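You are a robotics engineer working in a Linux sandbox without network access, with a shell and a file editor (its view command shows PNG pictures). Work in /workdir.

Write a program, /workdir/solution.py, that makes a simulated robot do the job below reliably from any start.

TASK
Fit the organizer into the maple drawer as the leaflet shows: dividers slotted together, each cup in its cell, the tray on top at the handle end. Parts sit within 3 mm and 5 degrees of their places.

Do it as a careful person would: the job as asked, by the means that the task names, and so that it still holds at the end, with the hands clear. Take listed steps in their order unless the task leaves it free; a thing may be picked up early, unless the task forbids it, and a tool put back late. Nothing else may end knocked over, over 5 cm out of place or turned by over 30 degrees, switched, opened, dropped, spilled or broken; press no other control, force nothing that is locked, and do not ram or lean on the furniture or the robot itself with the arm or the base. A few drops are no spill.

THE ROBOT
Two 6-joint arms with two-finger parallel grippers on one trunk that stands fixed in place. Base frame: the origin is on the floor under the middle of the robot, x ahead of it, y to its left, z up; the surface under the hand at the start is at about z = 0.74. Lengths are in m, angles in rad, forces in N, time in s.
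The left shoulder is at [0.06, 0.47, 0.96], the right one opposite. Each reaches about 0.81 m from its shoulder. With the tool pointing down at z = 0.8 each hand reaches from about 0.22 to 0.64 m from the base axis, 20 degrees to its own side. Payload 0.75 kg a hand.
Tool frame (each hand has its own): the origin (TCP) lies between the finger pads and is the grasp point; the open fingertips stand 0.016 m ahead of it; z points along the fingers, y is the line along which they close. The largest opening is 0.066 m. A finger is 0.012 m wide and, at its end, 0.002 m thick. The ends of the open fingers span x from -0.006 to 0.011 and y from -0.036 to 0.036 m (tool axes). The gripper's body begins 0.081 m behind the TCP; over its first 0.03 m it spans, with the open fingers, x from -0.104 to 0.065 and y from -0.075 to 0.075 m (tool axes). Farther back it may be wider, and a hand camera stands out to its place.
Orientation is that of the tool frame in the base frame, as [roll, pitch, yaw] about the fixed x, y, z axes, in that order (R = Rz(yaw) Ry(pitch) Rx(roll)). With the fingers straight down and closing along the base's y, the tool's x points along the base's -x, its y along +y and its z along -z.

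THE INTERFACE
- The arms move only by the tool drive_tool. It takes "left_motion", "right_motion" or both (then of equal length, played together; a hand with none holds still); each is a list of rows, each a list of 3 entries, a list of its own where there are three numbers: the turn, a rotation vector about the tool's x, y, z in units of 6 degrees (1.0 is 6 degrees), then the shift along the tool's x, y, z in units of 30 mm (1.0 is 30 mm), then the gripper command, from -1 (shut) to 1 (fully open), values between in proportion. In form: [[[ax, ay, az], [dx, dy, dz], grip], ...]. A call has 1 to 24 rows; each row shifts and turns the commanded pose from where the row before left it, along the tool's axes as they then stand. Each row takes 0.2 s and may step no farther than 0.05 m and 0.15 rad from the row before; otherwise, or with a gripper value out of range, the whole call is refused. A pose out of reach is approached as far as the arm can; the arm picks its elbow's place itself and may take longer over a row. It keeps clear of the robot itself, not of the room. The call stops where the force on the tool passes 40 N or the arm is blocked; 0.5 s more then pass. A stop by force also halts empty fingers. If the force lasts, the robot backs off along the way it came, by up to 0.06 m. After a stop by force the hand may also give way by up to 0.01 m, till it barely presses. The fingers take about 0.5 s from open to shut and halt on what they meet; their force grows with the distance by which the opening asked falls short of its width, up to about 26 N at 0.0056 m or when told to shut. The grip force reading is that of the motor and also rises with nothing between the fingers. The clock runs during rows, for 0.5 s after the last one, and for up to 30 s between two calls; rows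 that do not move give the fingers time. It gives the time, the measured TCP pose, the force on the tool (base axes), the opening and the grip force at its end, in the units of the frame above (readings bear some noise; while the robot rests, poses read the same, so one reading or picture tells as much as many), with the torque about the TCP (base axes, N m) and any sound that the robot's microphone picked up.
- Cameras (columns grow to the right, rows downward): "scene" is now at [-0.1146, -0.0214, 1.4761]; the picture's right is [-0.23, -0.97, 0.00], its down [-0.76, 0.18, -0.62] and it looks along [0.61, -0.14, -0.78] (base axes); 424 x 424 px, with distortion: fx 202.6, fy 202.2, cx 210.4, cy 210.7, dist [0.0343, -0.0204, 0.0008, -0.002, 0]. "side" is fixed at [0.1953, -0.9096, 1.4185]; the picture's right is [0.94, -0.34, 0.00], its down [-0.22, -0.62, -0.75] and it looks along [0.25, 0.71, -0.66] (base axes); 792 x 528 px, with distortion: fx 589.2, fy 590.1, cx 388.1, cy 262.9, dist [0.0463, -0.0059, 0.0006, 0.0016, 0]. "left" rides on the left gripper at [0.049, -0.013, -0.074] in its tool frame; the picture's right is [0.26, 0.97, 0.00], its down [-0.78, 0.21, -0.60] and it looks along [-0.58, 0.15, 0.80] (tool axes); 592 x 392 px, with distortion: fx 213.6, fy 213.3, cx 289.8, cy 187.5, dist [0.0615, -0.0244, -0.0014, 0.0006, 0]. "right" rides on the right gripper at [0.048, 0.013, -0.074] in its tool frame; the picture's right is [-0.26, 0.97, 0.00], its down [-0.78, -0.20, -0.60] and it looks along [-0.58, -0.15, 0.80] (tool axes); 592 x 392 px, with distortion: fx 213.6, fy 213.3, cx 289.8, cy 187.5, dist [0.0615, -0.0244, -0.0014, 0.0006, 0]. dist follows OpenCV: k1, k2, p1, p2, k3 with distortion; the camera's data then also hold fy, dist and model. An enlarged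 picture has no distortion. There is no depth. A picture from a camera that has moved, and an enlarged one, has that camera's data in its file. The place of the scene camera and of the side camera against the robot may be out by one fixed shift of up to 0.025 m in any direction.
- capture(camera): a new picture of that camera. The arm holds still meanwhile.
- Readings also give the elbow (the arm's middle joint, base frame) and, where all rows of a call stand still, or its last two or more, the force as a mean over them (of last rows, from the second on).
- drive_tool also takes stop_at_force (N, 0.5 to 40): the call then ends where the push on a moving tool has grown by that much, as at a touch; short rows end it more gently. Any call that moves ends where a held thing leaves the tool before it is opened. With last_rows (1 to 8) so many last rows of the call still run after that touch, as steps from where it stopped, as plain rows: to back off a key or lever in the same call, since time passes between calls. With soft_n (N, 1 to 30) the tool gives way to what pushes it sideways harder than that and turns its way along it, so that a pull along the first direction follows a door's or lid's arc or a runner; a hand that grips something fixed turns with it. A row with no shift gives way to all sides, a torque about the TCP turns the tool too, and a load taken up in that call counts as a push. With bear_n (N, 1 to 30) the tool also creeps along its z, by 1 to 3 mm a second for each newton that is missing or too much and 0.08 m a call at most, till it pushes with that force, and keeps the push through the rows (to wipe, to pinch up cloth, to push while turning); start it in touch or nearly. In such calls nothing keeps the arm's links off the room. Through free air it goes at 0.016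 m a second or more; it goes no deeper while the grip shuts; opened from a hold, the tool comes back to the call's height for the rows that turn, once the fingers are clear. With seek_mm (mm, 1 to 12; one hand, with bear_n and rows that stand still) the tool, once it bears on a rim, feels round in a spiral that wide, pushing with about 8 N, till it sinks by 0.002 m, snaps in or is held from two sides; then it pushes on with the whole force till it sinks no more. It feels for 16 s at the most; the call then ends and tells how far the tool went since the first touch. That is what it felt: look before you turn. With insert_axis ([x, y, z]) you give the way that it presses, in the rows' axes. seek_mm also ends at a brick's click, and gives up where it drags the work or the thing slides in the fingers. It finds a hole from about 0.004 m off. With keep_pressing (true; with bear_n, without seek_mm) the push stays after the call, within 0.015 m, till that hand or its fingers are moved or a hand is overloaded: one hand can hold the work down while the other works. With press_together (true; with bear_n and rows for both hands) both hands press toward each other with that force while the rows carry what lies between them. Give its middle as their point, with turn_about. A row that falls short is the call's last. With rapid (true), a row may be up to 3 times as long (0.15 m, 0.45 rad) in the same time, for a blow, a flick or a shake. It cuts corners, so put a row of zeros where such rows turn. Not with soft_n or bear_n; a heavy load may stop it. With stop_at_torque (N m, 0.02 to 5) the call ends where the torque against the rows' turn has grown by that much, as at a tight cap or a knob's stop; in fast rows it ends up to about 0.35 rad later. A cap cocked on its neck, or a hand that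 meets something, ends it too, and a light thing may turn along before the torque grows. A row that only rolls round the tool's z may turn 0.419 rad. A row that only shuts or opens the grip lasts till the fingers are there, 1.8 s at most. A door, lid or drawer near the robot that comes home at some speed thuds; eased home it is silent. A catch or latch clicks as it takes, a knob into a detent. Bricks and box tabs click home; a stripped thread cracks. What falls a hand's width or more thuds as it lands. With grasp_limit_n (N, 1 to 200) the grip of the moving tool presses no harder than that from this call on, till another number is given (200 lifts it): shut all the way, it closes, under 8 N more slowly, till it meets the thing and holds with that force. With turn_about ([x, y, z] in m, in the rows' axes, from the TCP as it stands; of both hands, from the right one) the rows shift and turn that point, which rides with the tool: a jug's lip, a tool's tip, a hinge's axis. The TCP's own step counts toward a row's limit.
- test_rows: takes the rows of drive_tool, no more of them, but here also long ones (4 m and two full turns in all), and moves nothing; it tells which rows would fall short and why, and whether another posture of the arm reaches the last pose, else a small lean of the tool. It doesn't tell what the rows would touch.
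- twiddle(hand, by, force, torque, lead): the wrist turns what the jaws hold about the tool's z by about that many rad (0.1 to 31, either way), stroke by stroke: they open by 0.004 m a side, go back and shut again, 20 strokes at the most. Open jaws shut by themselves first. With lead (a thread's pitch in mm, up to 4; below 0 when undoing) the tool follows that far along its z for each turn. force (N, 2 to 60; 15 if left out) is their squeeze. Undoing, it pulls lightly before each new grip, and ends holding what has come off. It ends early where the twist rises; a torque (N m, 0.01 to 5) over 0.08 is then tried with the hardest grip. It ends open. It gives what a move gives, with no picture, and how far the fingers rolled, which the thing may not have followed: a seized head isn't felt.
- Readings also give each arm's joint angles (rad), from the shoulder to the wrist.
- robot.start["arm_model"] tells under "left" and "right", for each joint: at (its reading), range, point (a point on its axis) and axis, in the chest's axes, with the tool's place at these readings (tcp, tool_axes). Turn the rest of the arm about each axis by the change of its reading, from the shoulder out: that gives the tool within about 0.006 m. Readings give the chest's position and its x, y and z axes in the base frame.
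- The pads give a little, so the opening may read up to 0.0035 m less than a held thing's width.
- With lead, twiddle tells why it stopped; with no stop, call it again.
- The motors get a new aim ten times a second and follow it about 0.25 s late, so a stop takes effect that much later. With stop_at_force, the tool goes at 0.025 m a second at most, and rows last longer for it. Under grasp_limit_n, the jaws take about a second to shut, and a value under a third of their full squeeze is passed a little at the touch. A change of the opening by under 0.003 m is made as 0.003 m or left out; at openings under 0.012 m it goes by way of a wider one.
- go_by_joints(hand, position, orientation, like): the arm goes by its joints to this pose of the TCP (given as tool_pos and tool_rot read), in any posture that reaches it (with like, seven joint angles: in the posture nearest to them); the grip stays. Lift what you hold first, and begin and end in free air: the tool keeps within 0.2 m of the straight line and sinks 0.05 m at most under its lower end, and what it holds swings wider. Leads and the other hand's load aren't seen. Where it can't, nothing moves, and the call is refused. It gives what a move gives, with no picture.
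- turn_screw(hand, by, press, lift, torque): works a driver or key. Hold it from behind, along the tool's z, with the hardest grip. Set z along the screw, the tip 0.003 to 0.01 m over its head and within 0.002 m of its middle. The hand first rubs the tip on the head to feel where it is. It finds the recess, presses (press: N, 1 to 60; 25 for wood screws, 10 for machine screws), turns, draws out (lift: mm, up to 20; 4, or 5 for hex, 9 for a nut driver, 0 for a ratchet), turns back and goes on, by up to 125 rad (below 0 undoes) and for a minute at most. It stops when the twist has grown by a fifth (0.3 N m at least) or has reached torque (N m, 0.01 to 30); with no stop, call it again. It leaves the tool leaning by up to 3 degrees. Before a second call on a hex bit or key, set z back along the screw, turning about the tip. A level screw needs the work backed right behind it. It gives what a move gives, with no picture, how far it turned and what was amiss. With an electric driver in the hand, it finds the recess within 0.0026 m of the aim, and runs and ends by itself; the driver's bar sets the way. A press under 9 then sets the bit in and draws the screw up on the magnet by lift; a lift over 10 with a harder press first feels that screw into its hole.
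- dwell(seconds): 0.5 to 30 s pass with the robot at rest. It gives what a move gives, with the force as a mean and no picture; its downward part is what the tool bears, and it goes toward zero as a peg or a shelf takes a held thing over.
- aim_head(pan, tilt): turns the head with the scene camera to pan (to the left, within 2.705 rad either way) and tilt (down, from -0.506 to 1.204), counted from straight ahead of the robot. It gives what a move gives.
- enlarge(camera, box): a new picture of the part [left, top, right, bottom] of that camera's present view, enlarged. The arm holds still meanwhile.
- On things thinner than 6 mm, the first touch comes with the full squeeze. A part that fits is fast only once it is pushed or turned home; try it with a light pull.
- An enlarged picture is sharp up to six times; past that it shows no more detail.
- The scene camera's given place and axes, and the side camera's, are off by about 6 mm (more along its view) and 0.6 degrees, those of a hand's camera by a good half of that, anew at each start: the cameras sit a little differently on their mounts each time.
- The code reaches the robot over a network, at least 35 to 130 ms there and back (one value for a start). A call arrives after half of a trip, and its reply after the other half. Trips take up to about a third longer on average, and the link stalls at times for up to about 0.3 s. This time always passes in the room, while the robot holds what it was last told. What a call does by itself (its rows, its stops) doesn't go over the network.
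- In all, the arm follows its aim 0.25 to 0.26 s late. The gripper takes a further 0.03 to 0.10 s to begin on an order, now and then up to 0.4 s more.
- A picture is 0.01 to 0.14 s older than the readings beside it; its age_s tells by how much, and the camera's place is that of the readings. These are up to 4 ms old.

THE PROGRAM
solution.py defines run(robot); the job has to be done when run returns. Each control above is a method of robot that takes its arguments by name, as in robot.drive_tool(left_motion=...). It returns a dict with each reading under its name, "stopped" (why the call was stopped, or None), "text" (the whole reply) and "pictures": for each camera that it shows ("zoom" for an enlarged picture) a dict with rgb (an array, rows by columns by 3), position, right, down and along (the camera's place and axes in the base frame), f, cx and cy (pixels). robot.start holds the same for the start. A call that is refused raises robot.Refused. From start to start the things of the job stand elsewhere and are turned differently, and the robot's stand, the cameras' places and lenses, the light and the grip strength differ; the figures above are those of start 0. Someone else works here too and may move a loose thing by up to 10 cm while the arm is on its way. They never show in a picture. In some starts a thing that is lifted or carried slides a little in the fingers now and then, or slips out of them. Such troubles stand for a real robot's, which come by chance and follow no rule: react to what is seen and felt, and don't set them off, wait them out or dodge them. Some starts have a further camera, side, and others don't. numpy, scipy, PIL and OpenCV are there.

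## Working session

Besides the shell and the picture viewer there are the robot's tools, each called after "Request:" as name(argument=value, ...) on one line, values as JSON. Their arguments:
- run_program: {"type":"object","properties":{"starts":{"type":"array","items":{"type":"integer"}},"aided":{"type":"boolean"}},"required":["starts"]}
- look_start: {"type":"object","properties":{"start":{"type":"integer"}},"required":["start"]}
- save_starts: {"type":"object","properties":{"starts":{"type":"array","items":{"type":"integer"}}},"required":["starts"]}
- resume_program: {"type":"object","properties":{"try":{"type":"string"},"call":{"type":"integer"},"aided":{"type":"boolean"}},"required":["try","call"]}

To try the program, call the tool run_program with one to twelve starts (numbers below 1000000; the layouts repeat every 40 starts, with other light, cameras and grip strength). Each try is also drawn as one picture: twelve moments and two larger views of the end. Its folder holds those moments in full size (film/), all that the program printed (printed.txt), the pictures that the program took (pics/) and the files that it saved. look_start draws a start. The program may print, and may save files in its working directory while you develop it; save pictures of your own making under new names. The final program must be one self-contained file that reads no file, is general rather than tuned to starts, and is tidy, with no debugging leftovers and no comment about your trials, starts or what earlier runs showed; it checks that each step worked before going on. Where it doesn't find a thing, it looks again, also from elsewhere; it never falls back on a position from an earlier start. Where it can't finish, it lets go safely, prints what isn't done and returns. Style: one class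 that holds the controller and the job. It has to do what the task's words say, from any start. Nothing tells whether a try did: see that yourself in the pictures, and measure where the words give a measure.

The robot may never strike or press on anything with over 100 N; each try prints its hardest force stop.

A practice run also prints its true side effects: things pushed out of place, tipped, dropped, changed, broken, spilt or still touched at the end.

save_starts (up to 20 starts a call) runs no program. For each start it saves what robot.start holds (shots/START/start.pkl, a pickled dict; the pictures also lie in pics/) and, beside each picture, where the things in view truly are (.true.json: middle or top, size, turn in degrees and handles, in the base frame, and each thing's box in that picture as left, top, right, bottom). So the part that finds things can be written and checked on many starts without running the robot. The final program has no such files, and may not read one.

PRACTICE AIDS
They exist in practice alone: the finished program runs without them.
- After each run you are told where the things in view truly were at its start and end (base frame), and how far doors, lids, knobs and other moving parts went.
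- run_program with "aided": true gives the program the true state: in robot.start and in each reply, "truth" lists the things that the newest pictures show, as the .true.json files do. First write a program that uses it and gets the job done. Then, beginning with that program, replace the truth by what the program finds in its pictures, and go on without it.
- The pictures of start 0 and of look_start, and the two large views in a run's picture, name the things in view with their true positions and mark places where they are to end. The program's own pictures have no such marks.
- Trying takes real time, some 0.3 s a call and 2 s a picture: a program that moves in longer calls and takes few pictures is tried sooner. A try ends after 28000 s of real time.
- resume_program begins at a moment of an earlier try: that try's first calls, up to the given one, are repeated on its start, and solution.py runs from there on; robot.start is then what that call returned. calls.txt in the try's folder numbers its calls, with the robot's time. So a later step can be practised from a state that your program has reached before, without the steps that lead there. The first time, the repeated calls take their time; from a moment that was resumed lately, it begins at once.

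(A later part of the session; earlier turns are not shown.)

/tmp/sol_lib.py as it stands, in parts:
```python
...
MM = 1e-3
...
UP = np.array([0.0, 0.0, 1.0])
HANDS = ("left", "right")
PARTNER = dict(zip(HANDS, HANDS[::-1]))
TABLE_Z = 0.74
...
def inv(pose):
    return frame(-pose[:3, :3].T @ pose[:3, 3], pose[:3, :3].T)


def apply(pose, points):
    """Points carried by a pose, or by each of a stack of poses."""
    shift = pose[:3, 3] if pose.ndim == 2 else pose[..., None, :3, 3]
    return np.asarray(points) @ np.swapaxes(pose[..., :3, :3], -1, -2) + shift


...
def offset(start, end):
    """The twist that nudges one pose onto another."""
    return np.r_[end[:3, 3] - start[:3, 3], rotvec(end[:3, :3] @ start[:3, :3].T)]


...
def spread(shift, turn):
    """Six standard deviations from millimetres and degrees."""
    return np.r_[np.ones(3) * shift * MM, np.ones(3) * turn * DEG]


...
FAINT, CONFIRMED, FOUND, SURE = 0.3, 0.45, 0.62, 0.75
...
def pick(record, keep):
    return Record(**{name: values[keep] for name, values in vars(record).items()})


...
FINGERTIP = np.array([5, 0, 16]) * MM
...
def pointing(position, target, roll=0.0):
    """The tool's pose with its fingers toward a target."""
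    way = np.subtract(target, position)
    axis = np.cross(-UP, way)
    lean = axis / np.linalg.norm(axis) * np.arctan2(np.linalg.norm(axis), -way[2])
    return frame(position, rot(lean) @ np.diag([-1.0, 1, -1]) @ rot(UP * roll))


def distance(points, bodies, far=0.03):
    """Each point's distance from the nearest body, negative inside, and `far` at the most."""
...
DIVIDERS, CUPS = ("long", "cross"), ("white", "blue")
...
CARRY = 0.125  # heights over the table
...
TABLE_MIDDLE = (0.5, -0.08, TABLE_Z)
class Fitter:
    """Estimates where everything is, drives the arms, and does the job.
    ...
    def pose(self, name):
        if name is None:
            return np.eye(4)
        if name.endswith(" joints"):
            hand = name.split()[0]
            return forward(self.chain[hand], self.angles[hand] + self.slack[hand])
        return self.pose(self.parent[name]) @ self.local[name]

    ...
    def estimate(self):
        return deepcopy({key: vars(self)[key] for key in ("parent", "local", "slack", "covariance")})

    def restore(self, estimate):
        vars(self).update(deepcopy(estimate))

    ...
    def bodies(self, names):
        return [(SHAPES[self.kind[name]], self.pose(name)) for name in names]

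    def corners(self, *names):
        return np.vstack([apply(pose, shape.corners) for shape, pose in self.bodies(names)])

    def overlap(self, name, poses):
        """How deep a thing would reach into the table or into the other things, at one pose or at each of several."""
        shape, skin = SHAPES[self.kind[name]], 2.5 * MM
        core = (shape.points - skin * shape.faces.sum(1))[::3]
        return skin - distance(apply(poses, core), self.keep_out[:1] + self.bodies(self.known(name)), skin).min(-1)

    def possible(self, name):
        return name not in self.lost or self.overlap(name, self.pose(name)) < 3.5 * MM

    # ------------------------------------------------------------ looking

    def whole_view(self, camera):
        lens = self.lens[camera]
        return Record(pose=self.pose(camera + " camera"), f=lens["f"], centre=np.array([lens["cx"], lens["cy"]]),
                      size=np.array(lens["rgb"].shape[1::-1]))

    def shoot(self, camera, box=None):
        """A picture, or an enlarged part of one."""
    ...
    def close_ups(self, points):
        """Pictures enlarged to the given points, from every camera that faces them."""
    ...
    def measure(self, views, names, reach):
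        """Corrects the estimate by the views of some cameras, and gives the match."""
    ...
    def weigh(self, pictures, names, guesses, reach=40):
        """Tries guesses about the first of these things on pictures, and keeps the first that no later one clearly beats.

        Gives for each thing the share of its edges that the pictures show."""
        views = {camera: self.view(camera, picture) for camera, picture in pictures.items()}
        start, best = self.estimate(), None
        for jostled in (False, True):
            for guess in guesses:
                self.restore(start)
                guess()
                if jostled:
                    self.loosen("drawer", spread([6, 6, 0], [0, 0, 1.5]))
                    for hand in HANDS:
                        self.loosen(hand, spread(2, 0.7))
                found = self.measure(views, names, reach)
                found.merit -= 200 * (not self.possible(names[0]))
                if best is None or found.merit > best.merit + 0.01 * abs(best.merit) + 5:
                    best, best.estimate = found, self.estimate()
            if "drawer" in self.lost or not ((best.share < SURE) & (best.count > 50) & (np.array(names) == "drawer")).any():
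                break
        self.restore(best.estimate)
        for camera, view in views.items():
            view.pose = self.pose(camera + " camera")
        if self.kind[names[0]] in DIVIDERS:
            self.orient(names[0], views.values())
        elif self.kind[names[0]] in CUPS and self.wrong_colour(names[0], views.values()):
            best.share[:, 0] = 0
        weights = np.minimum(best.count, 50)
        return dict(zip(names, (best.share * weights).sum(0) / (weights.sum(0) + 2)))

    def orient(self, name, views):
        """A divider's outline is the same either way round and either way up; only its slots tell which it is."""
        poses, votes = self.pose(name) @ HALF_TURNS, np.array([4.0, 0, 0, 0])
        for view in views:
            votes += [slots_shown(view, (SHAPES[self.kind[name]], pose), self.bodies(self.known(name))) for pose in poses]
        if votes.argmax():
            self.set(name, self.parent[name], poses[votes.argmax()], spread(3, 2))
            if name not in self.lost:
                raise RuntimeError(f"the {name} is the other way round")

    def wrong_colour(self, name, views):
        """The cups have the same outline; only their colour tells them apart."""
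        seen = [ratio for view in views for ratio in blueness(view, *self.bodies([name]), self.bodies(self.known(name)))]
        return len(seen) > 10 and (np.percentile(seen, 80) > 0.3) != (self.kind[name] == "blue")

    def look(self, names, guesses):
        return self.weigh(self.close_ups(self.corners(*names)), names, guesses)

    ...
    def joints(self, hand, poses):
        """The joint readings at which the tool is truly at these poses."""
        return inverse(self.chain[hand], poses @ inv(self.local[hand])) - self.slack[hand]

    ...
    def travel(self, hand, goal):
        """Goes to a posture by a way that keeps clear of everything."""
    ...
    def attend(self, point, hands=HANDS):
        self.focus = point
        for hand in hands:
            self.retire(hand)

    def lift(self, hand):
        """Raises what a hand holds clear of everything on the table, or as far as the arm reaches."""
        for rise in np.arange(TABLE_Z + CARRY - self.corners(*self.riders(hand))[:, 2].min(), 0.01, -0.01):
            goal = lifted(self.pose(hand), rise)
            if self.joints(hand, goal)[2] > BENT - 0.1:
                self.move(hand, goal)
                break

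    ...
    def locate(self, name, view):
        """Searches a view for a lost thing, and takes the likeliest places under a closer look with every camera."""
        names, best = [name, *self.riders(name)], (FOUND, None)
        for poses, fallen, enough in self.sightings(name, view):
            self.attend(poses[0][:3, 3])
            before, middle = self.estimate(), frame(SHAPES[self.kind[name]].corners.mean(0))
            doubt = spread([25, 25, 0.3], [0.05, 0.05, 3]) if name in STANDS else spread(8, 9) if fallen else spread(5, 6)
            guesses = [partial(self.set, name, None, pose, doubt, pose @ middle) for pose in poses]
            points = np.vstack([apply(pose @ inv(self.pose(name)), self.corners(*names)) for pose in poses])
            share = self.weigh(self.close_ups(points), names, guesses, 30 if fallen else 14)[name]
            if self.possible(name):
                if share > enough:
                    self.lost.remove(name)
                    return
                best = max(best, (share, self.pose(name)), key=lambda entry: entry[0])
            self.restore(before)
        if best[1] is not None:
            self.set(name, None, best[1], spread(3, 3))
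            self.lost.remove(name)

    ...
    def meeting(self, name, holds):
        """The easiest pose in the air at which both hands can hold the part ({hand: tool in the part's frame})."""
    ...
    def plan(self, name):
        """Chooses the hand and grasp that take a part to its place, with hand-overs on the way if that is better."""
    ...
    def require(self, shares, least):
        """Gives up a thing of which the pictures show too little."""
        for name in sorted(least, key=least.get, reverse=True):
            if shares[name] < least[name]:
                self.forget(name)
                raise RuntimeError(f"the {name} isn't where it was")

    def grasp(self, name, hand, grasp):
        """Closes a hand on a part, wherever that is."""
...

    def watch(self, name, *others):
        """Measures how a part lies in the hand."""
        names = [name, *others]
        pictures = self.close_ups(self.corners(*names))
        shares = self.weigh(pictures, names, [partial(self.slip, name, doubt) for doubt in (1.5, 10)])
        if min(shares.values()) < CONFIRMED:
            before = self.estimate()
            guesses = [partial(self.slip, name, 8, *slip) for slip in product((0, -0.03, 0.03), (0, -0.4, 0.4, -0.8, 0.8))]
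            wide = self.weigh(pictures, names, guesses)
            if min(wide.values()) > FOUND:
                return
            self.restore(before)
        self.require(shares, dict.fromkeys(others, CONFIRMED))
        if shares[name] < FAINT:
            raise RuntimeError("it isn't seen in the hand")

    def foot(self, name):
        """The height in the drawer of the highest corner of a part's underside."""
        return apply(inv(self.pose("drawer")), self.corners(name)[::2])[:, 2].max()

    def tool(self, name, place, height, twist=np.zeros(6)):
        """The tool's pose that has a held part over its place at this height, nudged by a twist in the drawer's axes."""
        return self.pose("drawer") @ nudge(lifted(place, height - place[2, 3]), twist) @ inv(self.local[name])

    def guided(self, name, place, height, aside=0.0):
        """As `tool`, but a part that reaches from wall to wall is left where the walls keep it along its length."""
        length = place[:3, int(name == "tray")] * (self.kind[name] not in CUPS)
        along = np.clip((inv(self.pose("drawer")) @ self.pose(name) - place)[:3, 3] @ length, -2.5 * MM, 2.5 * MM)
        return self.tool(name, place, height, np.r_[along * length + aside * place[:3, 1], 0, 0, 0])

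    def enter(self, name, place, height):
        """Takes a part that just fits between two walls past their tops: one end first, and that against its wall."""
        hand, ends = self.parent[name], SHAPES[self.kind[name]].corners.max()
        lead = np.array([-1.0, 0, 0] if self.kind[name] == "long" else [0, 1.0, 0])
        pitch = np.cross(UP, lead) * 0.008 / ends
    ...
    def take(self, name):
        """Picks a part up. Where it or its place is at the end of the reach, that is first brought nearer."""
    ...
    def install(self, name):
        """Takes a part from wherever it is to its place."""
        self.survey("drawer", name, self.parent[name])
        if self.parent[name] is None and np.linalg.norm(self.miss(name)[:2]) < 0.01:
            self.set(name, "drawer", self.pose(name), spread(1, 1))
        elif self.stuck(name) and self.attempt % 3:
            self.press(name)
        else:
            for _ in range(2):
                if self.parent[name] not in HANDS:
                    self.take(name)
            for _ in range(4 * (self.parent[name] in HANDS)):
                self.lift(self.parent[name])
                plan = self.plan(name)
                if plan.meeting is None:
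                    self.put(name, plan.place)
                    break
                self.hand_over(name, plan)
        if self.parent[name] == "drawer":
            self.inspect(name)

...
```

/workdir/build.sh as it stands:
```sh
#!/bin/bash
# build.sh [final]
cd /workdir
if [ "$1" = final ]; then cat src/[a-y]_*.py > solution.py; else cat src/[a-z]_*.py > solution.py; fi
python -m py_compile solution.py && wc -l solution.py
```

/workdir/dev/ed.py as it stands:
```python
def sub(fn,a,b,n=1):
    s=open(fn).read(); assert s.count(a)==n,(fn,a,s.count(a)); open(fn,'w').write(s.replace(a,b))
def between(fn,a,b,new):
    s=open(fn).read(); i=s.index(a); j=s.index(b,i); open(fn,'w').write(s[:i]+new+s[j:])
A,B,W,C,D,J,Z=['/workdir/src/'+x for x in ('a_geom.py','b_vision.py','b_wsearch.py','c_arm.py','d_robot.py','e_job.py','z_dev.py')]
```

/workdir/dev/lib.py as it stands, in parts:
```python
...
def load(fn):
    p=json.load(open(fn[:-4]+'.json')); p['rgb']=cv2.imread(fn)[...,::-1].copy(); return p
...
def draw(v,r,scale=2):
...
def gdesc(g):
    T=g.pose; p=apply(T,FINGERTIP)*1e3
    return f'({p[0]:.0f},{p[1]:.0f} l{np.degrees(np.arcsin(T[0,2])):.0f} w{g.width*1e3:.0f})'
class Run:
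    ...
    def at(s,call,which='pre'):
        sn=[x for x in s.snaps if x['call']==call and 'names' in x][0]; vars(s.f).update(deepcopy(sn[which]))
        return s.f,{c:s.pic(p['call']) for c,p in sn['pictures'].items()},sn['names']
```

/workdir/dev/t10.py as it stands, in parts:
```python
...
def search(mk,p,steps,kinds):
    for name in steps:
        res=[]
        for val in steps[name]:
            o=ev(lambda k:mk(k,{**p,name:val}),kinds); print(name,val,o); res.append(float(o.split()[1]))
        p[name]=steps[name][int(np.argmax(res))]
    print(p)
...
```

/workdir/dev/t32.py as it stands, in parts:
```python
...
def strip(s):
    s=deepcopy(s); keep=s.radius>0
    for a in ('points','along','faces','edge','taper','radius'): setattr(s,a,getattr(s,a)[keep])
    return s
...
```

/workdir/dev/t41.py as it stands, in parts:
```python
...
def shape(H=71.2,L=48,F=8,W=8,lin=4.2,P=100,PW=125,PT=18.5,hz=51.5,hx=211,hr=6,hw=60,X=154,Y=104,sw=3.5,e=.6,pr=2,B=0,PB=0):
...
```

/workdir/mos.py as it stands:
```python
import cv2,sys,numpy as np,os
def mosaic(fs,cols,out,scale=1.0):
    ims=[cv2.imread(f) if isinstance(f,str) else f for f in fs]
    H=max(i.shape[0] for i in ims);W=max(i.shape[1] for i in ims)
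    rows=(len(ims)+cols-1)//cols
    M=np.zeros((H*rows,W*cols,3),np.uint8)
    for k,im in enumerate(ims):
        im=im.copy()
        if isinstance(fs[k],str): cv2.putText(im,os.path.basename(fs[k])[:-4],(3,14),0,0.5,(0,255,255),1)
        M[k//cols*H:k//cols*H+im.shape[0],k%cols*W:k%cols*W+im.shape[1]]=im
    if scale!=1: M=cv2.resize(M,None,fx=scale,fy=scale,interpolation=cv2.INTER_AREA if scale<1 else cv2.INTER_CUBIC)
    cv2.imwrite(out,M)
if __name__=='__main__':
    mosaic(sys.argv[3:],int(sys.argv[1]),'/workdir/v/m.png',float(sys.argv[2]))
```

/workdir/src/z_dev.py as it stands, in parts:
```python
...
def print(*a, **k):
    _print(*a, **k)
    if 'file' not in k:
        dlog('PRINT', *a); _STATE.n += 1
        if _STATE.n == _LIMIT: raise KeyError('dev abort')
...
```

```bash
cd /workdir && cut -c1-230 runs/026_start223/dev.txt | grep -v ' mv \|jaws' | sed -n '/INSTALL \[.first cross/,$p' | head -70; ls runs/026_start223/*.jpg | sed -n 40,70p
```

```text
[189] INSTALL ['first cross divider'] t=347.5
[190]     travel left 5.6s [ 0.44 -0.17  1.63  0.08  1.63  0.43]
[191]     travel right 2.6s [-0.49 -0.06  1.82  0.86  1.94 -1.02]
[194]   look 1.7s slr rack:88/89/100 fcd:86/69/96 scd:96/91/86 = 0.91 [427, 427] inn [-0.2  0.1  0.   0.   0.   0.1]  
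[194] PLAN first cross divider 2.0s cost 4.6 left tip [50.  0. 17.] z [-0.42  0.   -0.91] w 6 > tip [-60.   0.  17.] z [ 0.  0. -1.] w 6 at [ 0.47 -0.02  0.91]
[194] GRASP ['first cross divider', 'left'] t=357.3
[196]     travel left 3.6s [ 0.46  1.01  0.77 -0.02  1.82  0.05]
[199]   look 2.8s slr rack:80/86/94 fcd:68/85/91 scd:89/92/91 = 0.85 [315, 315] inn [0.2 0.1 0.  0.  0.  0. ]  
[203]   look 1.2s slr rack:77/87/100 fcd:63/71/96 scd:89/79/86 = 0.86 [278, 279] inn [-0. -0.  0.  0.  0. -0.]  
[207]   look 2.5s slr rack:79/80/100 fcd:66/69/93 scd:84/78/92 = 0.85 [255, 251] inn [0.  0.1 0.  0.  0.  0.1]  
[209] PLAN first cross divider 1.2s cost 5.9 left tip [51. -0. 18.] z [-0.42  0.   -0.91] w 0 > tip [-60.   0.  17.] z [ 0.09  0.   -1.  ] w 6 at [ 0.3  -0.01  0.91]
[209] HAND_OVER ['first cross divider'] t=379.3
[211]     travel left 8.5s [0.84 0.47 1.37 0.48 1.3  2.34]
[214]   look 1.9s slr fcd:70/22/3 = 0.32 [-37, -3] inn [-8.5 -0.9 -7.6 -0.1  7.6  0.6]  
[214]   look 14.2s slr fcd:73/20/9 = 0.34 [4, -31, -38, -21, -38, 3, -38, -36, -29, -29, 0, -36, -38, -21, -36] inn [ 0.1 -0.3 -0.3  0.1 -0.2  0.2]  
[214] GRASP ['first cross divider', 'right'] t=386.8
[217]     travel right 9.6s [0.84 0.55 1.04 0.27 1.77 2.47]
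[220]   look 1.6s slr fcd:67/20/9 = 0.32 [1, 1] inn [ 0.8 -0.1 -0.1 -0.1 -0.2  0.2]  
[220]   look 5.2s slr fcd:61/21/9 = 0.30 [-5, -33, -38, -23, -31, -2, -37, -35, -16, -27, 0, -36, -34, -19, -32] inn [-0.  -0.1 -0.  -0.  -0.1  0.1]  
[224]   look 0.8s slr fcd:65/22/4 = 0.30 [-2, -8] inn [ 0.3 -0.4 -0.6 -0.1 -0.3  0.5]  
[224]   look 11.1s slr fcd:60/19/10 = 0.30 [-6, -38, -36, -18, -31, -3, -36, -32, -16, -24, -6, -32, -34, -19, -31] inn [-0.2  0.2  0.1 -0.1  0.2 -0.2]  
[224] PRINT first cross divider: it isn't seen in the hand
[227]     travel right 11.2s [-0.49 -0.06  1.82  0.86  1.94 -1.02]
[228] INSTALL ['first cross divider'] t=427.8
[228] PLAN first cross divider 1.5s cost 6.1 left tip [54. -0. 34.] z [-0.3   0.01 -0.95] w 0 > tip [-60.   0.  17.] z [ 0.09  0.   -1.  ] w 6 at [ 0.31 -0.03  0.96]
[228] HAND_OVER ['first cross divider'] t=427.8
[229]     travel left 3.6s [1.   0.28 1.43 0.15 1.15 2.51]
[232]   look 1.6s slr fcd:18/8/68 = 0.31 [13, -22] inn [ 0.6  1.  -0.5  0.4  0.4 -1.1]  
[232]   look 18.0s slr fcd:3/44/68 = 0.36 [-20, -24, -12, 7, 11, 12, -24, -24, 17, -2, -11, -10, 8, 11, 14] inn [124.2   0.2 -60.1  -0.2 -93.    0.2]  
[232] GRASP ['first cross divider', 'right'] t=430.5
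[235]     travel right 10.8s [ 1.01  0.27  1.25 -0.01  1.6   2.63]
[238]   look 1.3s slr fcd:53/3/6 = 0.20 [-39, -20] inn [  9.4   0.3 -41.4   0.2   2.5   0. ]  
[238]   look 12.1s slr fcd:58/5/6 = 0.23 [-20, -35, -40, -29, -29, -23, -10, -20, -31, -27, -23, -31, -38, -24, -34] inn [-25.    1.9 -12.3   0.9   1.6  -0.5]  
[238] PRINT first cross divider: it isn't seen in the hand
[240]     travel right 14.8s [-0.49 -0.06  1.82  0.86  1.94 -1.02]
[241] INSTALL ['first cross divider'] t=468.0
[241] PLAN first cross divider 1.5s cost 5.8 left tip [41.  0. 78.] z [-0.25 -0.   -0.97] w 0 > tip [-60.   0.  17.] z [ 0.09  0.   -1.  ] w 6 at [0.31 0.01 0.93]
[241] HAND_OVER ['first cross divider'] t=468.0
[242]     travel left 2.9s [1.01 0.32 1.27 0.06 1.39 2.56]
[245]   look 1.7s slr fcd:12/1/3 = 0.05 [-39, -39] inn [ 0.  0. -0. -0. -0. -0.]  
[245]   look 16.8s slr fcd:8/8/90 = 0.35 [-38, -9, -34, -8, -44, -36, -55, -32, -11, -44, -16, -1, 4, 0, 15] inn [60.8 -0.7 18.3 -0.5 54.1  0.1]  
[245] PRINT first cross divider: it isn't seen in the hand
[245] INSTALL ['first cross divider'] t=470.4
[245] PLAN first cross divider 0.9s cost 5.8 left tip [41.  0. 78.] z [-0.25 -0.   -0.97] w 0 > tip [-60.   0.  17.] z [ 0.09  0.   -1.  ] w 6 at [0.31 0.01 0.93]
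[245] HAND_OVER ['first cross divider'] t=470.4
[246]     travel left 8.6s [1.01 0.32 1.27 0.06 1.39 2.56]
[249] PRINT first cross divider: the first cross divider is the other way round
[249] INSTALL ['first cross divider'] t=480.5
[249] PLAN first cross divider 0.8s cost 6.6 left tip [-26.   1. -45.] z [0.34 0.01 0.94] w 0 > tip [ 0.  0. 17.] z [ 0.09  0.   -1.  ] w 6 at [0.34 0.07 1.  ]
[249] HAND_OVER ['first cross divider'] t=480.5
[252]     travel left 16.5s [ 0.44  0.81  1.32  1.53  1.96 -1.69]
[255]   look 0.6s slr fcd:1/7/5 = 0.04 [-42, -42] inn [ 0.  0. -0.  0.  0. -0.]  
[255]   look 4.8s slr fcd:4/5/24 = 0.10 [-42, -38, -47, -35, -47, -36, -36, -41, -25, -46, -35, -43, -45, -41, -45] inn [-67.8  -0.7 -14.8   0.8 -45.8   0.1]  
[255] PRINT first cross divider: it isn't seen in the hand
[255] INSTALL ['first cross divider'] t=495.4
[255] PLAN first cross divider 1.0s cost 6.6 left tip [-26.   1. -45.] z [0.34 0.01 0.94] w 0 > tip [ 0.  0. 17.] z [ 0.09  0.   -1.  ] w 6 at [0.34 0.07 1.  ]
[255] HAND_OVER ['first cross divider'] t=495.4
[256]     travel left 6.0s [ 0.44  0.81  1.32  1.53  1.96 -1.69]
[259]   look 0.6s slr fcd:5/5/12 = 0.07 [-37, -37] inn [ 0.  0. -0. -0.  0.  0.]  
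[259]   look 5.7s slr fcd:3/0/21 = 0.08 [-37, -39, -44, -37, -49, -33, -38, -38, -29, -43, -37, -46, -45, -41, -45] inn [-67.8  -0.7 -14.8   0.8 -45.8   0.1]  
[259] PRINT first cross divider: it isn't seen in the hand
[259] INSTALL ['first cross divider'] t=502.2
[259] PLAN first cross divider 2.3s cost 6.6 left tip [-26.   1. -45.] z [0.34 0.01 0.94] w 0 > tip [ 0.  0. 17.] z [ 0.09  0.   -1.  ] w 6 at [0.34 0.07 1.  ]
[259] HAND_OVER ['first cross divider'] t=502.2
[260]     travel left 6.3s [ 0.44  0.81  1.32  1.53  1.96 -1.69]
[263]   look 1.0s slr fcd:0/7/9 = 0.05 [-38, -38] inn [-0.  0. -0. -0.  0. -0.]  
[263]   look 10.5s slr fcd:4/0/26 = 0.10 [-38, -40, -47, -35, -49, -34, -40, -36, -27, -40, -37, -46, -45, -43, -47] inn [-67.8  -0.7 -14.8   0.8 -45.8   0.1]  
[263] PRINT first cross divider: it isn't seen in the hand
[263] INSTALL ['first cross divider'] t=509.4
[263] PLAN first cross divider 2.1s cost 6.6 left tip [-26.   1. -45.] z [0.34 0.01 0.94] w 0 > tip [ 0.  0. 17.] z [ 0.09  0.   -1.  ] w 6 at [0.34 0.07 1.  ]
runs/026_start223/fit199.jpg
runs/026_start223/fit203.jpg
runs/026_start223/fit207.jpg
runs/026_start223/fit214.jpg
runs/026_start223/fit220.jpg
runs/026_start223/fit224.jpg
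runs/026_start223/fit232.jpg
runs/026_start223/fit238.jpg
runs/026_start223/fit245.jpg
runs/026_start223/fit255.jpg
runs/026_start223/fit259.jpg
runs/026_start223/fit263.jpg
runs/026_start223/fit267.jpg
```

View /workdir/runs/026_start223/fit214.jpg

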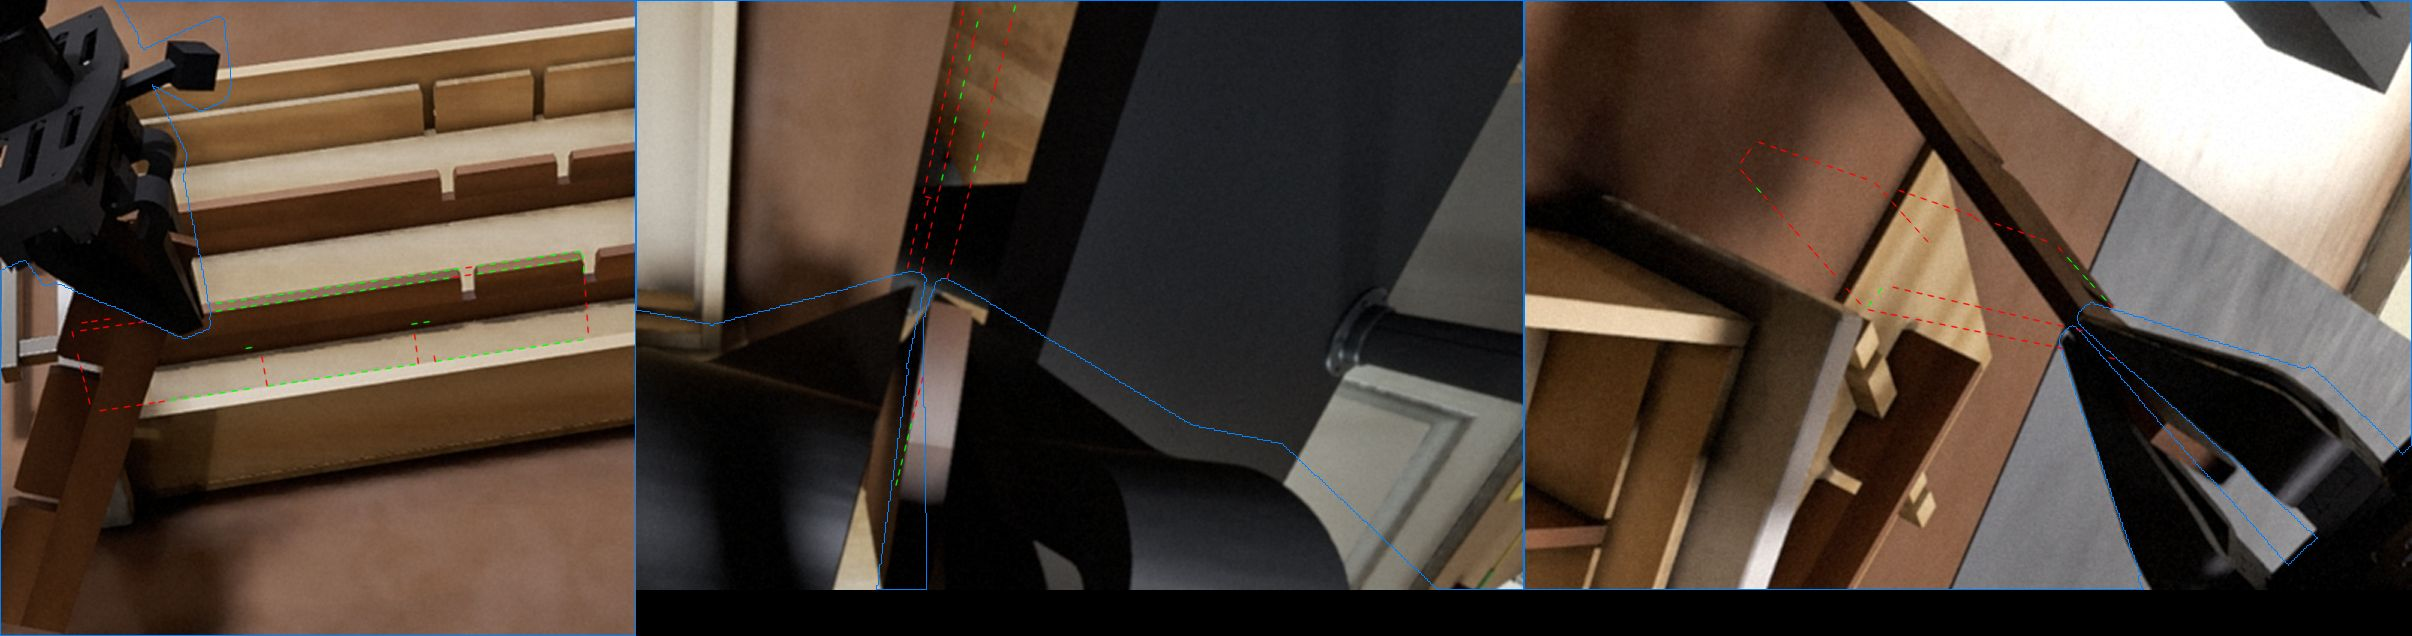

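```bash
cd /workdir && grep -n '^\[\(19[4-9]\|20[0-9]\|21[0-4]\)\]' runs/026_start223/dev.txt | cut -c1-200; sed -n 205,216p runs/026_start223/calls.txt | cut -c1-200; cp -r src src_old11
```

```text
210:[194]   look 1.7s slr rack:88/89/100 fcd:86/69/96 scd:96/91/86 = 0.91 [427, 427] inn [-0.2  0.1  0.   0.   0.   0.1]  
211:[194] PLAN first cross divider 2.0s cost 4.6 left tip [50.  0. 17.] z [-0.42  0.   -0.91] w 6 > tip [-60.   0.  17.] z [ 0.  0. -1.] w 6 at [ 0.47 -0.02  0.91]
212:[194] GRASP ['first cross divider', 'left'] t=357.3
213:[195]     jaws left 0.026 0.026
214:[196]     mv l n16 d322.0 err [-0.6 -0.6 -0.7] q [ 1 -3  8  3 -7  4] w 0.026
215:[196]     travel left 3.6s [ 0.46  1.01  0.77 -0.02  1.82  0.05]
216:[199]   look 2.8s slr rack:80/86/94 fcd:68/85/91 scd:89/92/91 = 0.85 [315, 315] inn [0.2 0.1 0.  0.  0.  0. ]  
217:[200]     mv l n4 d29.3 err [ 0.6 -1.3  2.4] q [ 0 -1 -7  5  6 -3] w 0.026
218:[203]   look 1.2s slr rack:77/87/100 fcd:63/71/96 scd:89/79/86 = 0.86 [278, 279] inn [-0. -0.  0.  0.  0. -0.]  
219:[204]     mv l n4 d33.0 err [ 0.7 -0.2  1.4] q [ 0 -6  5 -1 -6  0] w 0.026
220:[207]   look 2.5s slr rack:79/80/100 fcd:66/69/93 scd:84/78/92 = 0.85 [255, 251] inn [0.  0.1 0.  0.  0.  0.1]  
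221:[208]     jaws left 0.0 0.0053
222:[209]     mv l n10 d119.3 err [-0.2 -0.9 -0. ] q [ 1  2 -4  3  3  5] w 0.005
223:[209] PLAN first cross divider 1.2s cost 5.9 left tip [51. -0. 18.] z [-0.42  0.   -0.91] w 0 > tip [-60.   0.  17.] z [ 0.09  0.   -1.  ] w 6 at [ 0.3  -0.01  0.91]
224:[209] HAND_OVER ['first cross divider'] t=379.3
225:[211]     mv l n21 d270.1 err [-1.  -0.2 -1. ] q [ 1  3 -1  1  3  2] w 0.0048
226:[211]     travel left 8.5s [0.84 0.47 1.37 0.48 1.3  2.34]
227:[214]   look 1.9s slr fcd:70/22/3 = 0.32 [-37, -3] inn [-8.5 -0.9 -7.6 -0.1  7.6  0.6]  
228:[214]   look 14.2s slr fcd:73/20/9 = 0.34 [4, -31, -38, -21, -38, 3, -38, -36, -29, -29, 0, -36, -38, -21, -36] inn [ 0.1 -0.3 -0.3  0.1 -0.2  0.2]  
229:[214] GRASP ['first cross divider', 'right'] t=386.8
205 373.6 s enlarge
206 373.7 s enlarge
207 373.8 s enlarge
208 376.3 s drive_tool
209 379.3 s drive_tool
210 385.2 s drive_tool
211 386.8 s drive_tool
212 386.9 s enlarge
213 387.0 s enlarge
214 387.1 s enlarge
215 394.2 s drive_tool
216 399.7 s drive_tool
```

```bash
cd /workdir && cat > dev/t60.py <<'EOF'
# in-hand looks with low shares
import re,glob,pickle,sys
import numpy as np
sys.path.insert(0,'/workdir/dev')
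from lib import *
rows=[]
for d in sorted(glob.glob('/workdir/runs/02[2-6]_start*')):
    if not os.path.exists(d+'/log.pkl') or d.endswith('223'): continue
    L=pickle.load(open(d+'/log.pkl','rb'))
    lines=[l for l in open(d+'/dev.txt') if ' look ' in l]
    sn=[s for s in L['snaps'] if 'names' in s]
    if len(lines)!=len(sn): print(d,'mismatch',len(lines),len(sn)); continue
    for l,s in zip(lines,sn):
        n=s['names'][0]
        if s['pre']['parent'][n] in HANDS:
            m=re.search(r'= ([\d.]+) (\[.*?\])',l)
            rows.append((float(m.group(1)),d[-12:],l.strip()[:150]))
print(len(rows)); sh=np.array([r[0] for r in rows]); print(np.percentile(sh,[0,.5,1,2,5,10,25,50]))
for r in sorted(rows)[:32]: print(r[1],r[2])
EOF
python dev/t60.py
```

```text
1482
[0.34 0.38 0.4  0.43 0.49 0.57 0.66 0.72]
025_start209 [292]   look 48.6s slr fcd:51/18/31 D:87/62/94 = 0.34 [234, 221, 208, 227, 217, 217, 218, 197, 224, 208, 235, 220, 212, 216, 221, 240, 226, 208, 226, 
025_start241 [297]   look 48.6s slr fcd:32/41/30 D:91/89/80 = 0.34 [286, 270, 257, 272, 262, 271, 262, 250, 264, 256, 267, 259, 271, 269, 254] inn [ 0.  -0.  -0.1 
025_start241 [305]   look 145.2s slr fcd:39/55/16 D:91/89/74 = 0.35 [278, 258, 278, 261, 253, 259, 252, 241, 262, 247, 281, 250, 258, 261, 250, 273, 261, 255, 258,
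025_start209 [303]   look 12.2s slr fcd:56/16/33 D:88/60/92 = 0.36 [230, 229, 238, 241] inn [ 0.5 -0.1  0.3 -0.2 -0.2  0. ]  rel [ 2.5 -0.1 51.3  0.1 -0.8 -0.2] sd
025_start209 [303]   look 126.8s slr fcd:54/13/34 D:87/61/94 = 0.36 [231, 220, 203, 217, 209, 217, 211, 190, 224, 202, 217, 209, 204, 211, 216, 239, 216, 198, 220,
025_start241 [305]   look 8.9s slr fcd:35/57/17 D:91/89/75 = 0.36 [268, 275, 279, 273] inn [-0.3  0.2 -0.2  0.4 -0.   0.1]  rel [ 0.6  1.1 11.2  0.8 -0.6  0.5] sd 
025_start209 [292]   look 10.8s slr fcd:56/22/32 D:87/61/94 = 0.37 [237, 242, 237, 242] inn [ 0.3 -0.2 -0.2 -0.3 -0.2  0. ]  rel [ 1.6  0.4 52.1 -0.2 -0.4  0. ] sd
023_start177 [284]   look 0.4s slr wc:50/24/41 = 0.38 [9, 10] inn [-0.1  0.2 -0.1  0.   0.  -0. ]   vs truth [ 0 -2  0] tilt 79
023_start177 [284]   look 3.0s slr wc:48/25/42 = 0.38 [10, -37, -31, -40, -23, -22, -33, -17, -33, -20, -23, -34, -27, -38, -18] inn [-0.1  0.1 -0.1 -0.   0.  -0.1
022_start186 [702]   look 4.2s slr fcd:29/45/36 D:88/88/77 = 0.39 [266, 272, 278, 272] inn [-1.  -0.6  0.9 -0.1  1.   0.3]  rel [ 0.  -0.5 28.7 -0.2  0.8  0.3] sd 
025_start241 [297]   look 4.7s slr fcd:27/53/34 D:92/89/79 = 0.39 [284, 289] inn [ 0.8  0.4  0.5  0.6 -0.5  0.3]  rel [ 0.2  0.6 28.   0.7 -0.7  0.1] sd [0.2 0.4 0
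026_start228 [300]   look 52.7s slr fcd:32/56/26 D:89/87/71 = 0.39 [264, 236, 263, 229, 236, 249, 228, 220, 240, 231, 257, 231, 239, 232, 233, 259, 229, 258, 230, 
022_start186 [697]   look 17.8s slr fcd:10/59/30 D:87/85/77 = 0.40 [305, 263, 271, 274, 278, 311, 265, 278, 277, 281, 291, 264, 263, 272, 273] inn [-0.1  0.1 -0.1 
023_start177 [279]   look 0.6s slr wc:61/12/50 = 0.40 [22, 20] inn [ 0.   0.  -0.  -0.  -0.1 -0.1]   vs truth [ 0 -1  0] tilt 79
025_start209 [299]   look 29.3s slr fcd:55/44/28 D:89/63/93 = 0.40 [241, 247, 252, 254] inn [ 0.5  0.  -1.4 -0.1  0.4 -0. ]  rel [ 1.9  2.1 37.5 -0.   0.3  0.3] sd
025_start241 [292]   look 22.9s slr fcd:38/52/32 D:92/88/80 = 0.40 [301, 278, 266, 280, 271, 274, 272, 267, 280, 269, 282, 270, 269, 276, 273] inn [ 0.1  0.  -0.  
025_start241 [301]   look 10.3s slr fcd:26/61/27 D:90/79/78 = 0.40 [277, 279] inn [0.5 0.2 0.1 0.6 0.3 0. ]  rel [ 0.6  0.6 20.3  0.6  0.   0.1] sd [0.5 0.5 0.3 0.
022_start186 [702]   look 27.7s slr fcd:43/49/34 D:88/89/77 = 0.41 [278, 275, 252, 239, 249, 272, 239, 255, 244, 253, 260, 242, 261, 235, 242] inn [-2.1 -0.7 -0.2 
022_start186 [710]   look 2.1s slr fcd:0/53/33 D:86/88/84 = 0.41 [277, 279] inn [ 0.6  0.   0.1  0.1  0.1 -0. ]  rel [ 1.5 -0.8 10.1 -0.1 -0.1  0. ] sd [0.6 0.5 0.
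023_start177 [279]   look 3.0s slr wc:61/12/51 = 0.41 [22, -36, -30, -43, -21, -22, -34, -20, -37, -20, -25, -38, -25, -42, -14] inn [ 0. -0.  0.  0. -0. -0.]   vs
025_start209 [299]   look 85.6s slr fcd:56/36/32 D:89/62/93 = 0.41 [255, 222, 222, 234, 222, 230, 221, 205, 236, 219, 236, 222, 221, 234, 234, 254, 231, 219, 240, 
025_start241 [292]   look 3.5s slr fcd:37/55/32 D:92/88/82 = 0.41 [313, 309] inn [-0.1  0.  -0.4 -0.1 -0.1  0.1]  rel [-0.3  0.7 48.3  0.1 -0.1  0.2] sd [0.2 0.4 0
025_start241 [301]   look 45.4s slr fcd:30/64/24 D:90/79/80 = 0.41 [285, 258, 261, 260, 250, 268, 255, 247, 265, 253, 268, 255, 263, 263, 254] inn [-0.7  0.3  0.  
026_start229 [305]   look 5.6s slr fcd:42/56/28 D:89/88/74 = 0.41 [309, 310, 314, 313] inn [ 0.7  0.1  0.5  0.3 -0.5  0. ]  rel [ 0.9  0.7 20.6  0.4 -0.4  0.1] sd 
022_start186 [710]   look 21.3s slr fcd:0/56/31 D:86/86/82 = 0.42 [276, 274, 262, 249, 257, 268, 236, 258, 247, 256, 260, 244, 250, 236, 251] inn [ 0.6  0.   0.  -
023_start172 [163]   look 0.7s slr fcd:56/59/14 = 0.42 [40, 39] inn [-0.  0. -0.  0.  0.  0.]   vs truth [-4 -4 -1] tilt 51
023_start172 [163]   look 3.2s slr fcd:56/59/14 = 0.42 [40, -25, -24, -27, -16, -9, -23, -13, -20, -16, -25, -35, -9, -25, -16] inn [ 0.  0.  0.  0. -0. -0.]   vs 
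026_start228 [304]   look 42.6s slr fcd:39/67/21 D:85/86/72 = 0.42 [255, 230, 226, 229, 232, 246, 224, 216, 229, 222, 246, 222, 245, 222, 226, 255, 236, 231, 232, 
022_start186 [409]   look 3.7s slr fld:62/65/5 = 0.43 [13, -1, 6, -16, -42, -11, -31, -31, -11, -32, -6, -26, -24, -18, -41] inn [ 0.1  0.1  0.   0.  -0.   0.1]   
023_start177 [310]   look 0.5s slr wc:55/19/56 = 0.43 [23, 23] inn [-0.2  0.   0.1  0.2  0.3 -0. ]   vs truth [ 1 -2 -1] tilt 84
023_start177 [310]   look 2.6s slr wc:53/19/59 = 0.43 [23, -29, -21, -32, -27, -20, -20, -27, -20, -21, -23, -29, -18, -23, -22] inn [-0.   0.  -0.   0.  -0.1  0. 
025_start209 [385]   look 31.9s slr scd:37/58/38 D:93/60/80 = 0.43 [288, 307, 305, 310] inn [-0.4  0.3 -1.7  1.3 -1.1 -0.3]  rel [ -2.2   1.3 115.6   1.9  -0.6  -0
```

```bash
cd /workdir && cat > /tmp/p1.py <<'EOF'
import sys; sys.path.insert(0,'/workdir/dev')
from ed import *
between(D,'    def possible(self, name):','    # ------------------------------------------------------------ looking','''    def possible(self, name):
        """Whether a held part lies between the finger pads, and a lost thing in nothing else."""
        hand = self.parent[name]
        if hand in HANDS:
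            pads = apply(self.pose(hand), FINGERTIP / 2 + np.outer((-0.5, 0.5), (0, self.width[hand], 0)))
            return distance(pads, self.bodies([name])).max() < 0.015
        return name not in self.lost or self.overlap(name, self.pose(name)) < 3.5 * MM

''')
between(D,'        if self.kind[names[0]] in DIVIDERS:\n            self.orient','    def orient(','''        weights, name = np.minimum(best.count, 50), names[0]
        shares = dict(zip(names, (best.share * weights).sum(0) / (weights.sum(0) + 2)))
        if self.kind[name] in DIVIDERS and shares[name] > CONFIRMED:
            self.orient(name, views.values())
        if not self.possible(name) or self.kind[name] in CUPS and self.wrong_colour(name, views.values()):
            shares[name] = 0.0
        return shares

''')
sub(J,'''            if self.possible(name):
                if share > enough:
                    self.lost.remove(name)
                    return
                best = max(best, (share, self.pose(name)), key=lambda entry: entry[0])
''','''            if share > enough:
                self.lost.remove(name)
                return
            best = max(best, (share, self.pose(name)), key=lambda entry: entry[0])
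''')
between(J,'    def watch(self, name, *others):','    def foot(self','''    def watch(self, name, *others):
        """Measures how a part lies in the hand."""
        names, before = [name, *others], self.estimate()
        guesses = [partial(self.slip, name, doubt) for doubt in (1.5, 10)]
        shares = self.look(names, guesses)
        if min(shares.values()) < CONFIRMED:
            faint = self.estimate() if shares[name] > FAINT else before
            self.restore(before)
            if self.search_hand(name) > max(CONFIRMED, shares[name] + 0.15):
                shares = self.look(names, guesses)
            else:
                self.restore(faint)
        self.require(shares, dict.fromkeys(others, CONFIRMED))
        if shares[name] < FAINT:
            raise RuntimeError("it isn't seen in the hand")

    def search_hand(self, name):
        """Looks for a part all round the fingers that hold it. Gives the share of its edges that is seen."""
        fingers = self.pose(self.parent[name])[:3, 3]
        radius = np.linalg.norm(self.corners(name) - fingers, axis=1).max()
        pictures = self.close_ups(fingers + radius * np.vstack([np.eye(3), -np.eye(3)]))
        slips = product((0, -0.03, 0.03), sorted(np.linspace(-1.75, 1.75, 11), key=abs))
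        return self.weigh(pictures, [name], [partial(self.slip, name, 8, *slip) for slip in slips])[name]

    def display(self, hand):
        """Holds a part up where it touches nothing however it hangs, and turns a new side to the cameras at each attempt."""
        spot = np.array([0.42, 0.14 if hand == "left" else -0.26, 1.06])
        posture = self.joints(hand, pointing(spot, TABLE_MIDDLE))
        posture[5] = 1.5 * np.sin(2 * self.attempt)
        self.attend(spot - 0.15 * UP, [PARTNER[hand]])
        self.lift(hand, 2 * CARRY)
        self.travel(hand, posture)

''')
sub(D,'''    def lift(self, hand):
        """Raises what a hand holds clear of everything on the table, or as far as the arm reaches."""
        for rise in np.arange(TABLE_Z + CARRY - self''','''    def lift(self, hand, height=CARRY):
        """Raises what a hand holds clear of everything on the table, or as far as the arm reaches."""
        for rise in np.arange(TABLE_Z + height - self''')
sub(J,'''        else:
            for _ in range(2):
                if self.parent[name] not in HANDS:
                    self.take(name)
            for _ in range(4 * (self.parent[name] in HANDS)):
                self.lift(self.parent[name])
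''','''        else:
            if self.parent[name] in HANDS:
                self.display(self.parent[name])
            for _ in range(2):
                if self.parent[name] not in HANDS:
                    self.take(name)
            for _ in range(4 * (self.parent[name] in HANDS)):
                self.lift(self.parent[name])
                self.watch(name)
''')
EOF
python /tmp/p1.py && ./build.sh && cat > dev/t61.py <<'EOF'
from lib import *
R=Run('026_start223')
for call in map(int,sys.argv[1:]):
    f,pics,names=R.at(call)
    if call!=214:
        g=[x for x in R.snaps if x['call']==214 and 'names' in x][0]['pre']; f.local[names[0]]=g['local'][names[0]].copy()
    f.close_ups=lambda p: pics; log=[]
    def m(v,n,r,f=f):
        x=Fitter.measure(f,v,n,r); log.append((x,v)); return x
    f.measure=m; n=names[0]; l0=f.local[n].copy(); t0=time.time()
    try: f.watch(n)
    except RuntimeError as e: print(e)
    print(call,round(time.time()-t0),[round(l[0].merit) for l in log]); best=[l for l in log if hasattr(l[0],'estimate')][-1]
    print(best[0].share.T,best[0].count.T,offset(np.eye(4),inv(l0)@f.local[n])/spread(1,1),'tip',apply(inv(f.local[n]),FINGERTIP)*1e3, 'low',f.corners(n)[:,2].min())
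    ims=[]
    for k,(c,v) in enumerate(best[1].items()):
        sel=best[0].edges.pair==k; ims.append(draw(v,Record(edges=pick(best[0].edges,sel),good=best[0].good[sel]),1.5 if v.rgb.shape[1]<700 else 1))
    H=max(i.shape[0] for i in ims); cv2.imwrite(f'/workdir/v/r{call}.jpg',np.hstack([cv2.copyMakeBorder(i,0,H-i.shape[0],0,0,0) for i in ims]))
    if call==214:
        f.grip[f.parent[n]].width=0.006
        p=f.plan(n); print(p.cost,p.hand,p.meeting, gdesc(p.second) if p.meeting is not None else p.place)
        if p.meeting is not None: print('tools',(p.meeting@p.grasp.pose)[:3,2],(p.meeting@p.second.pose)[:3,2])
EOF
cd dev && python t61.py 214 220 232 238
```

```text
1830 solution.py
214 10 [-37, -3, -1, -29, -44, -42, -26, -36, -26, -27, -34, 1, -20, 1, -30, -46, -36, -28, -31, -26, -25, -33, 33, -13, -7, -30, -38, -38, -17, -16, -20, -7, -14, -5, -14, 36, 36]
[[0.635 0.4   0.726]] [[52 25 84]] [ 119.184    0.079  -30.306    1.308 -108.355    1.052] tip [67.84   1.574 49.624] low 0.784637321716994
6.133003944823882 left [[ 0.49  -0.744 -0.454  0.349]
 [ 0.258  0.621 -0.74   0.097]
 [ 0.833  0.245  0.496  0.985]
 [ 0.     0.     0.     1.   ]] (0,0 l-5 w6)
tools [-0.676 -0.686 -0.268] [ 0.41   0.715 -0.567]
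it isn't seen in the hand
220 7 [-35, -4, -6, -35, -36, -37, -26, -32, -17, -14, -26, -34, -10, -4, -34, -39, -32, -29, -29, -22, -15, -27, -26, -7, 0, -29, -31, -34, -29, -35, -13, -8, -23, -20, -14]
[[0.611 0.167 0.084]] [[108  90  83]] [0. 0. 0. 0. 0. 0.] tip [50.698 -0.    18.447] low 0.9013129504730905
the first cross divider is the other way round
232 12 [-17, -3, -7, -24, -13, -10, -9, -7, 37, 2, 14, 15, 13, -42, -25, -55, -14, 30, -42, 28, 6, -31, 8, -18, -8, 12, -2, 6, 24, 21, 6, -3, 15, 33, 3]
[[0.351 0.538 0.71 ]] [[ 37  13 186]] [  53.661    0.214  -51.579 -131.013   -0.956 -123.308] tip [69.716  0.625 -7.2  ] low 0.8145273021378734
it isn't seen in the hand
238 6 [-43, -42, -42, -25, -34, -32, -33, -26, -27, -21, -20, -19, -9, -39, -29, -37, -26, -41, -26, -25, -17, -16, -17, -7, -32, -27, -34, -28, -30, -29, -20, -12, -19, -11, -14]
[[0.162 0.118 0.   ]] [[37 34  0]] [0. 0. 0. 0. 0. 0.] tip [50.698 -0.    18.447] low 0.9563629935967602
```

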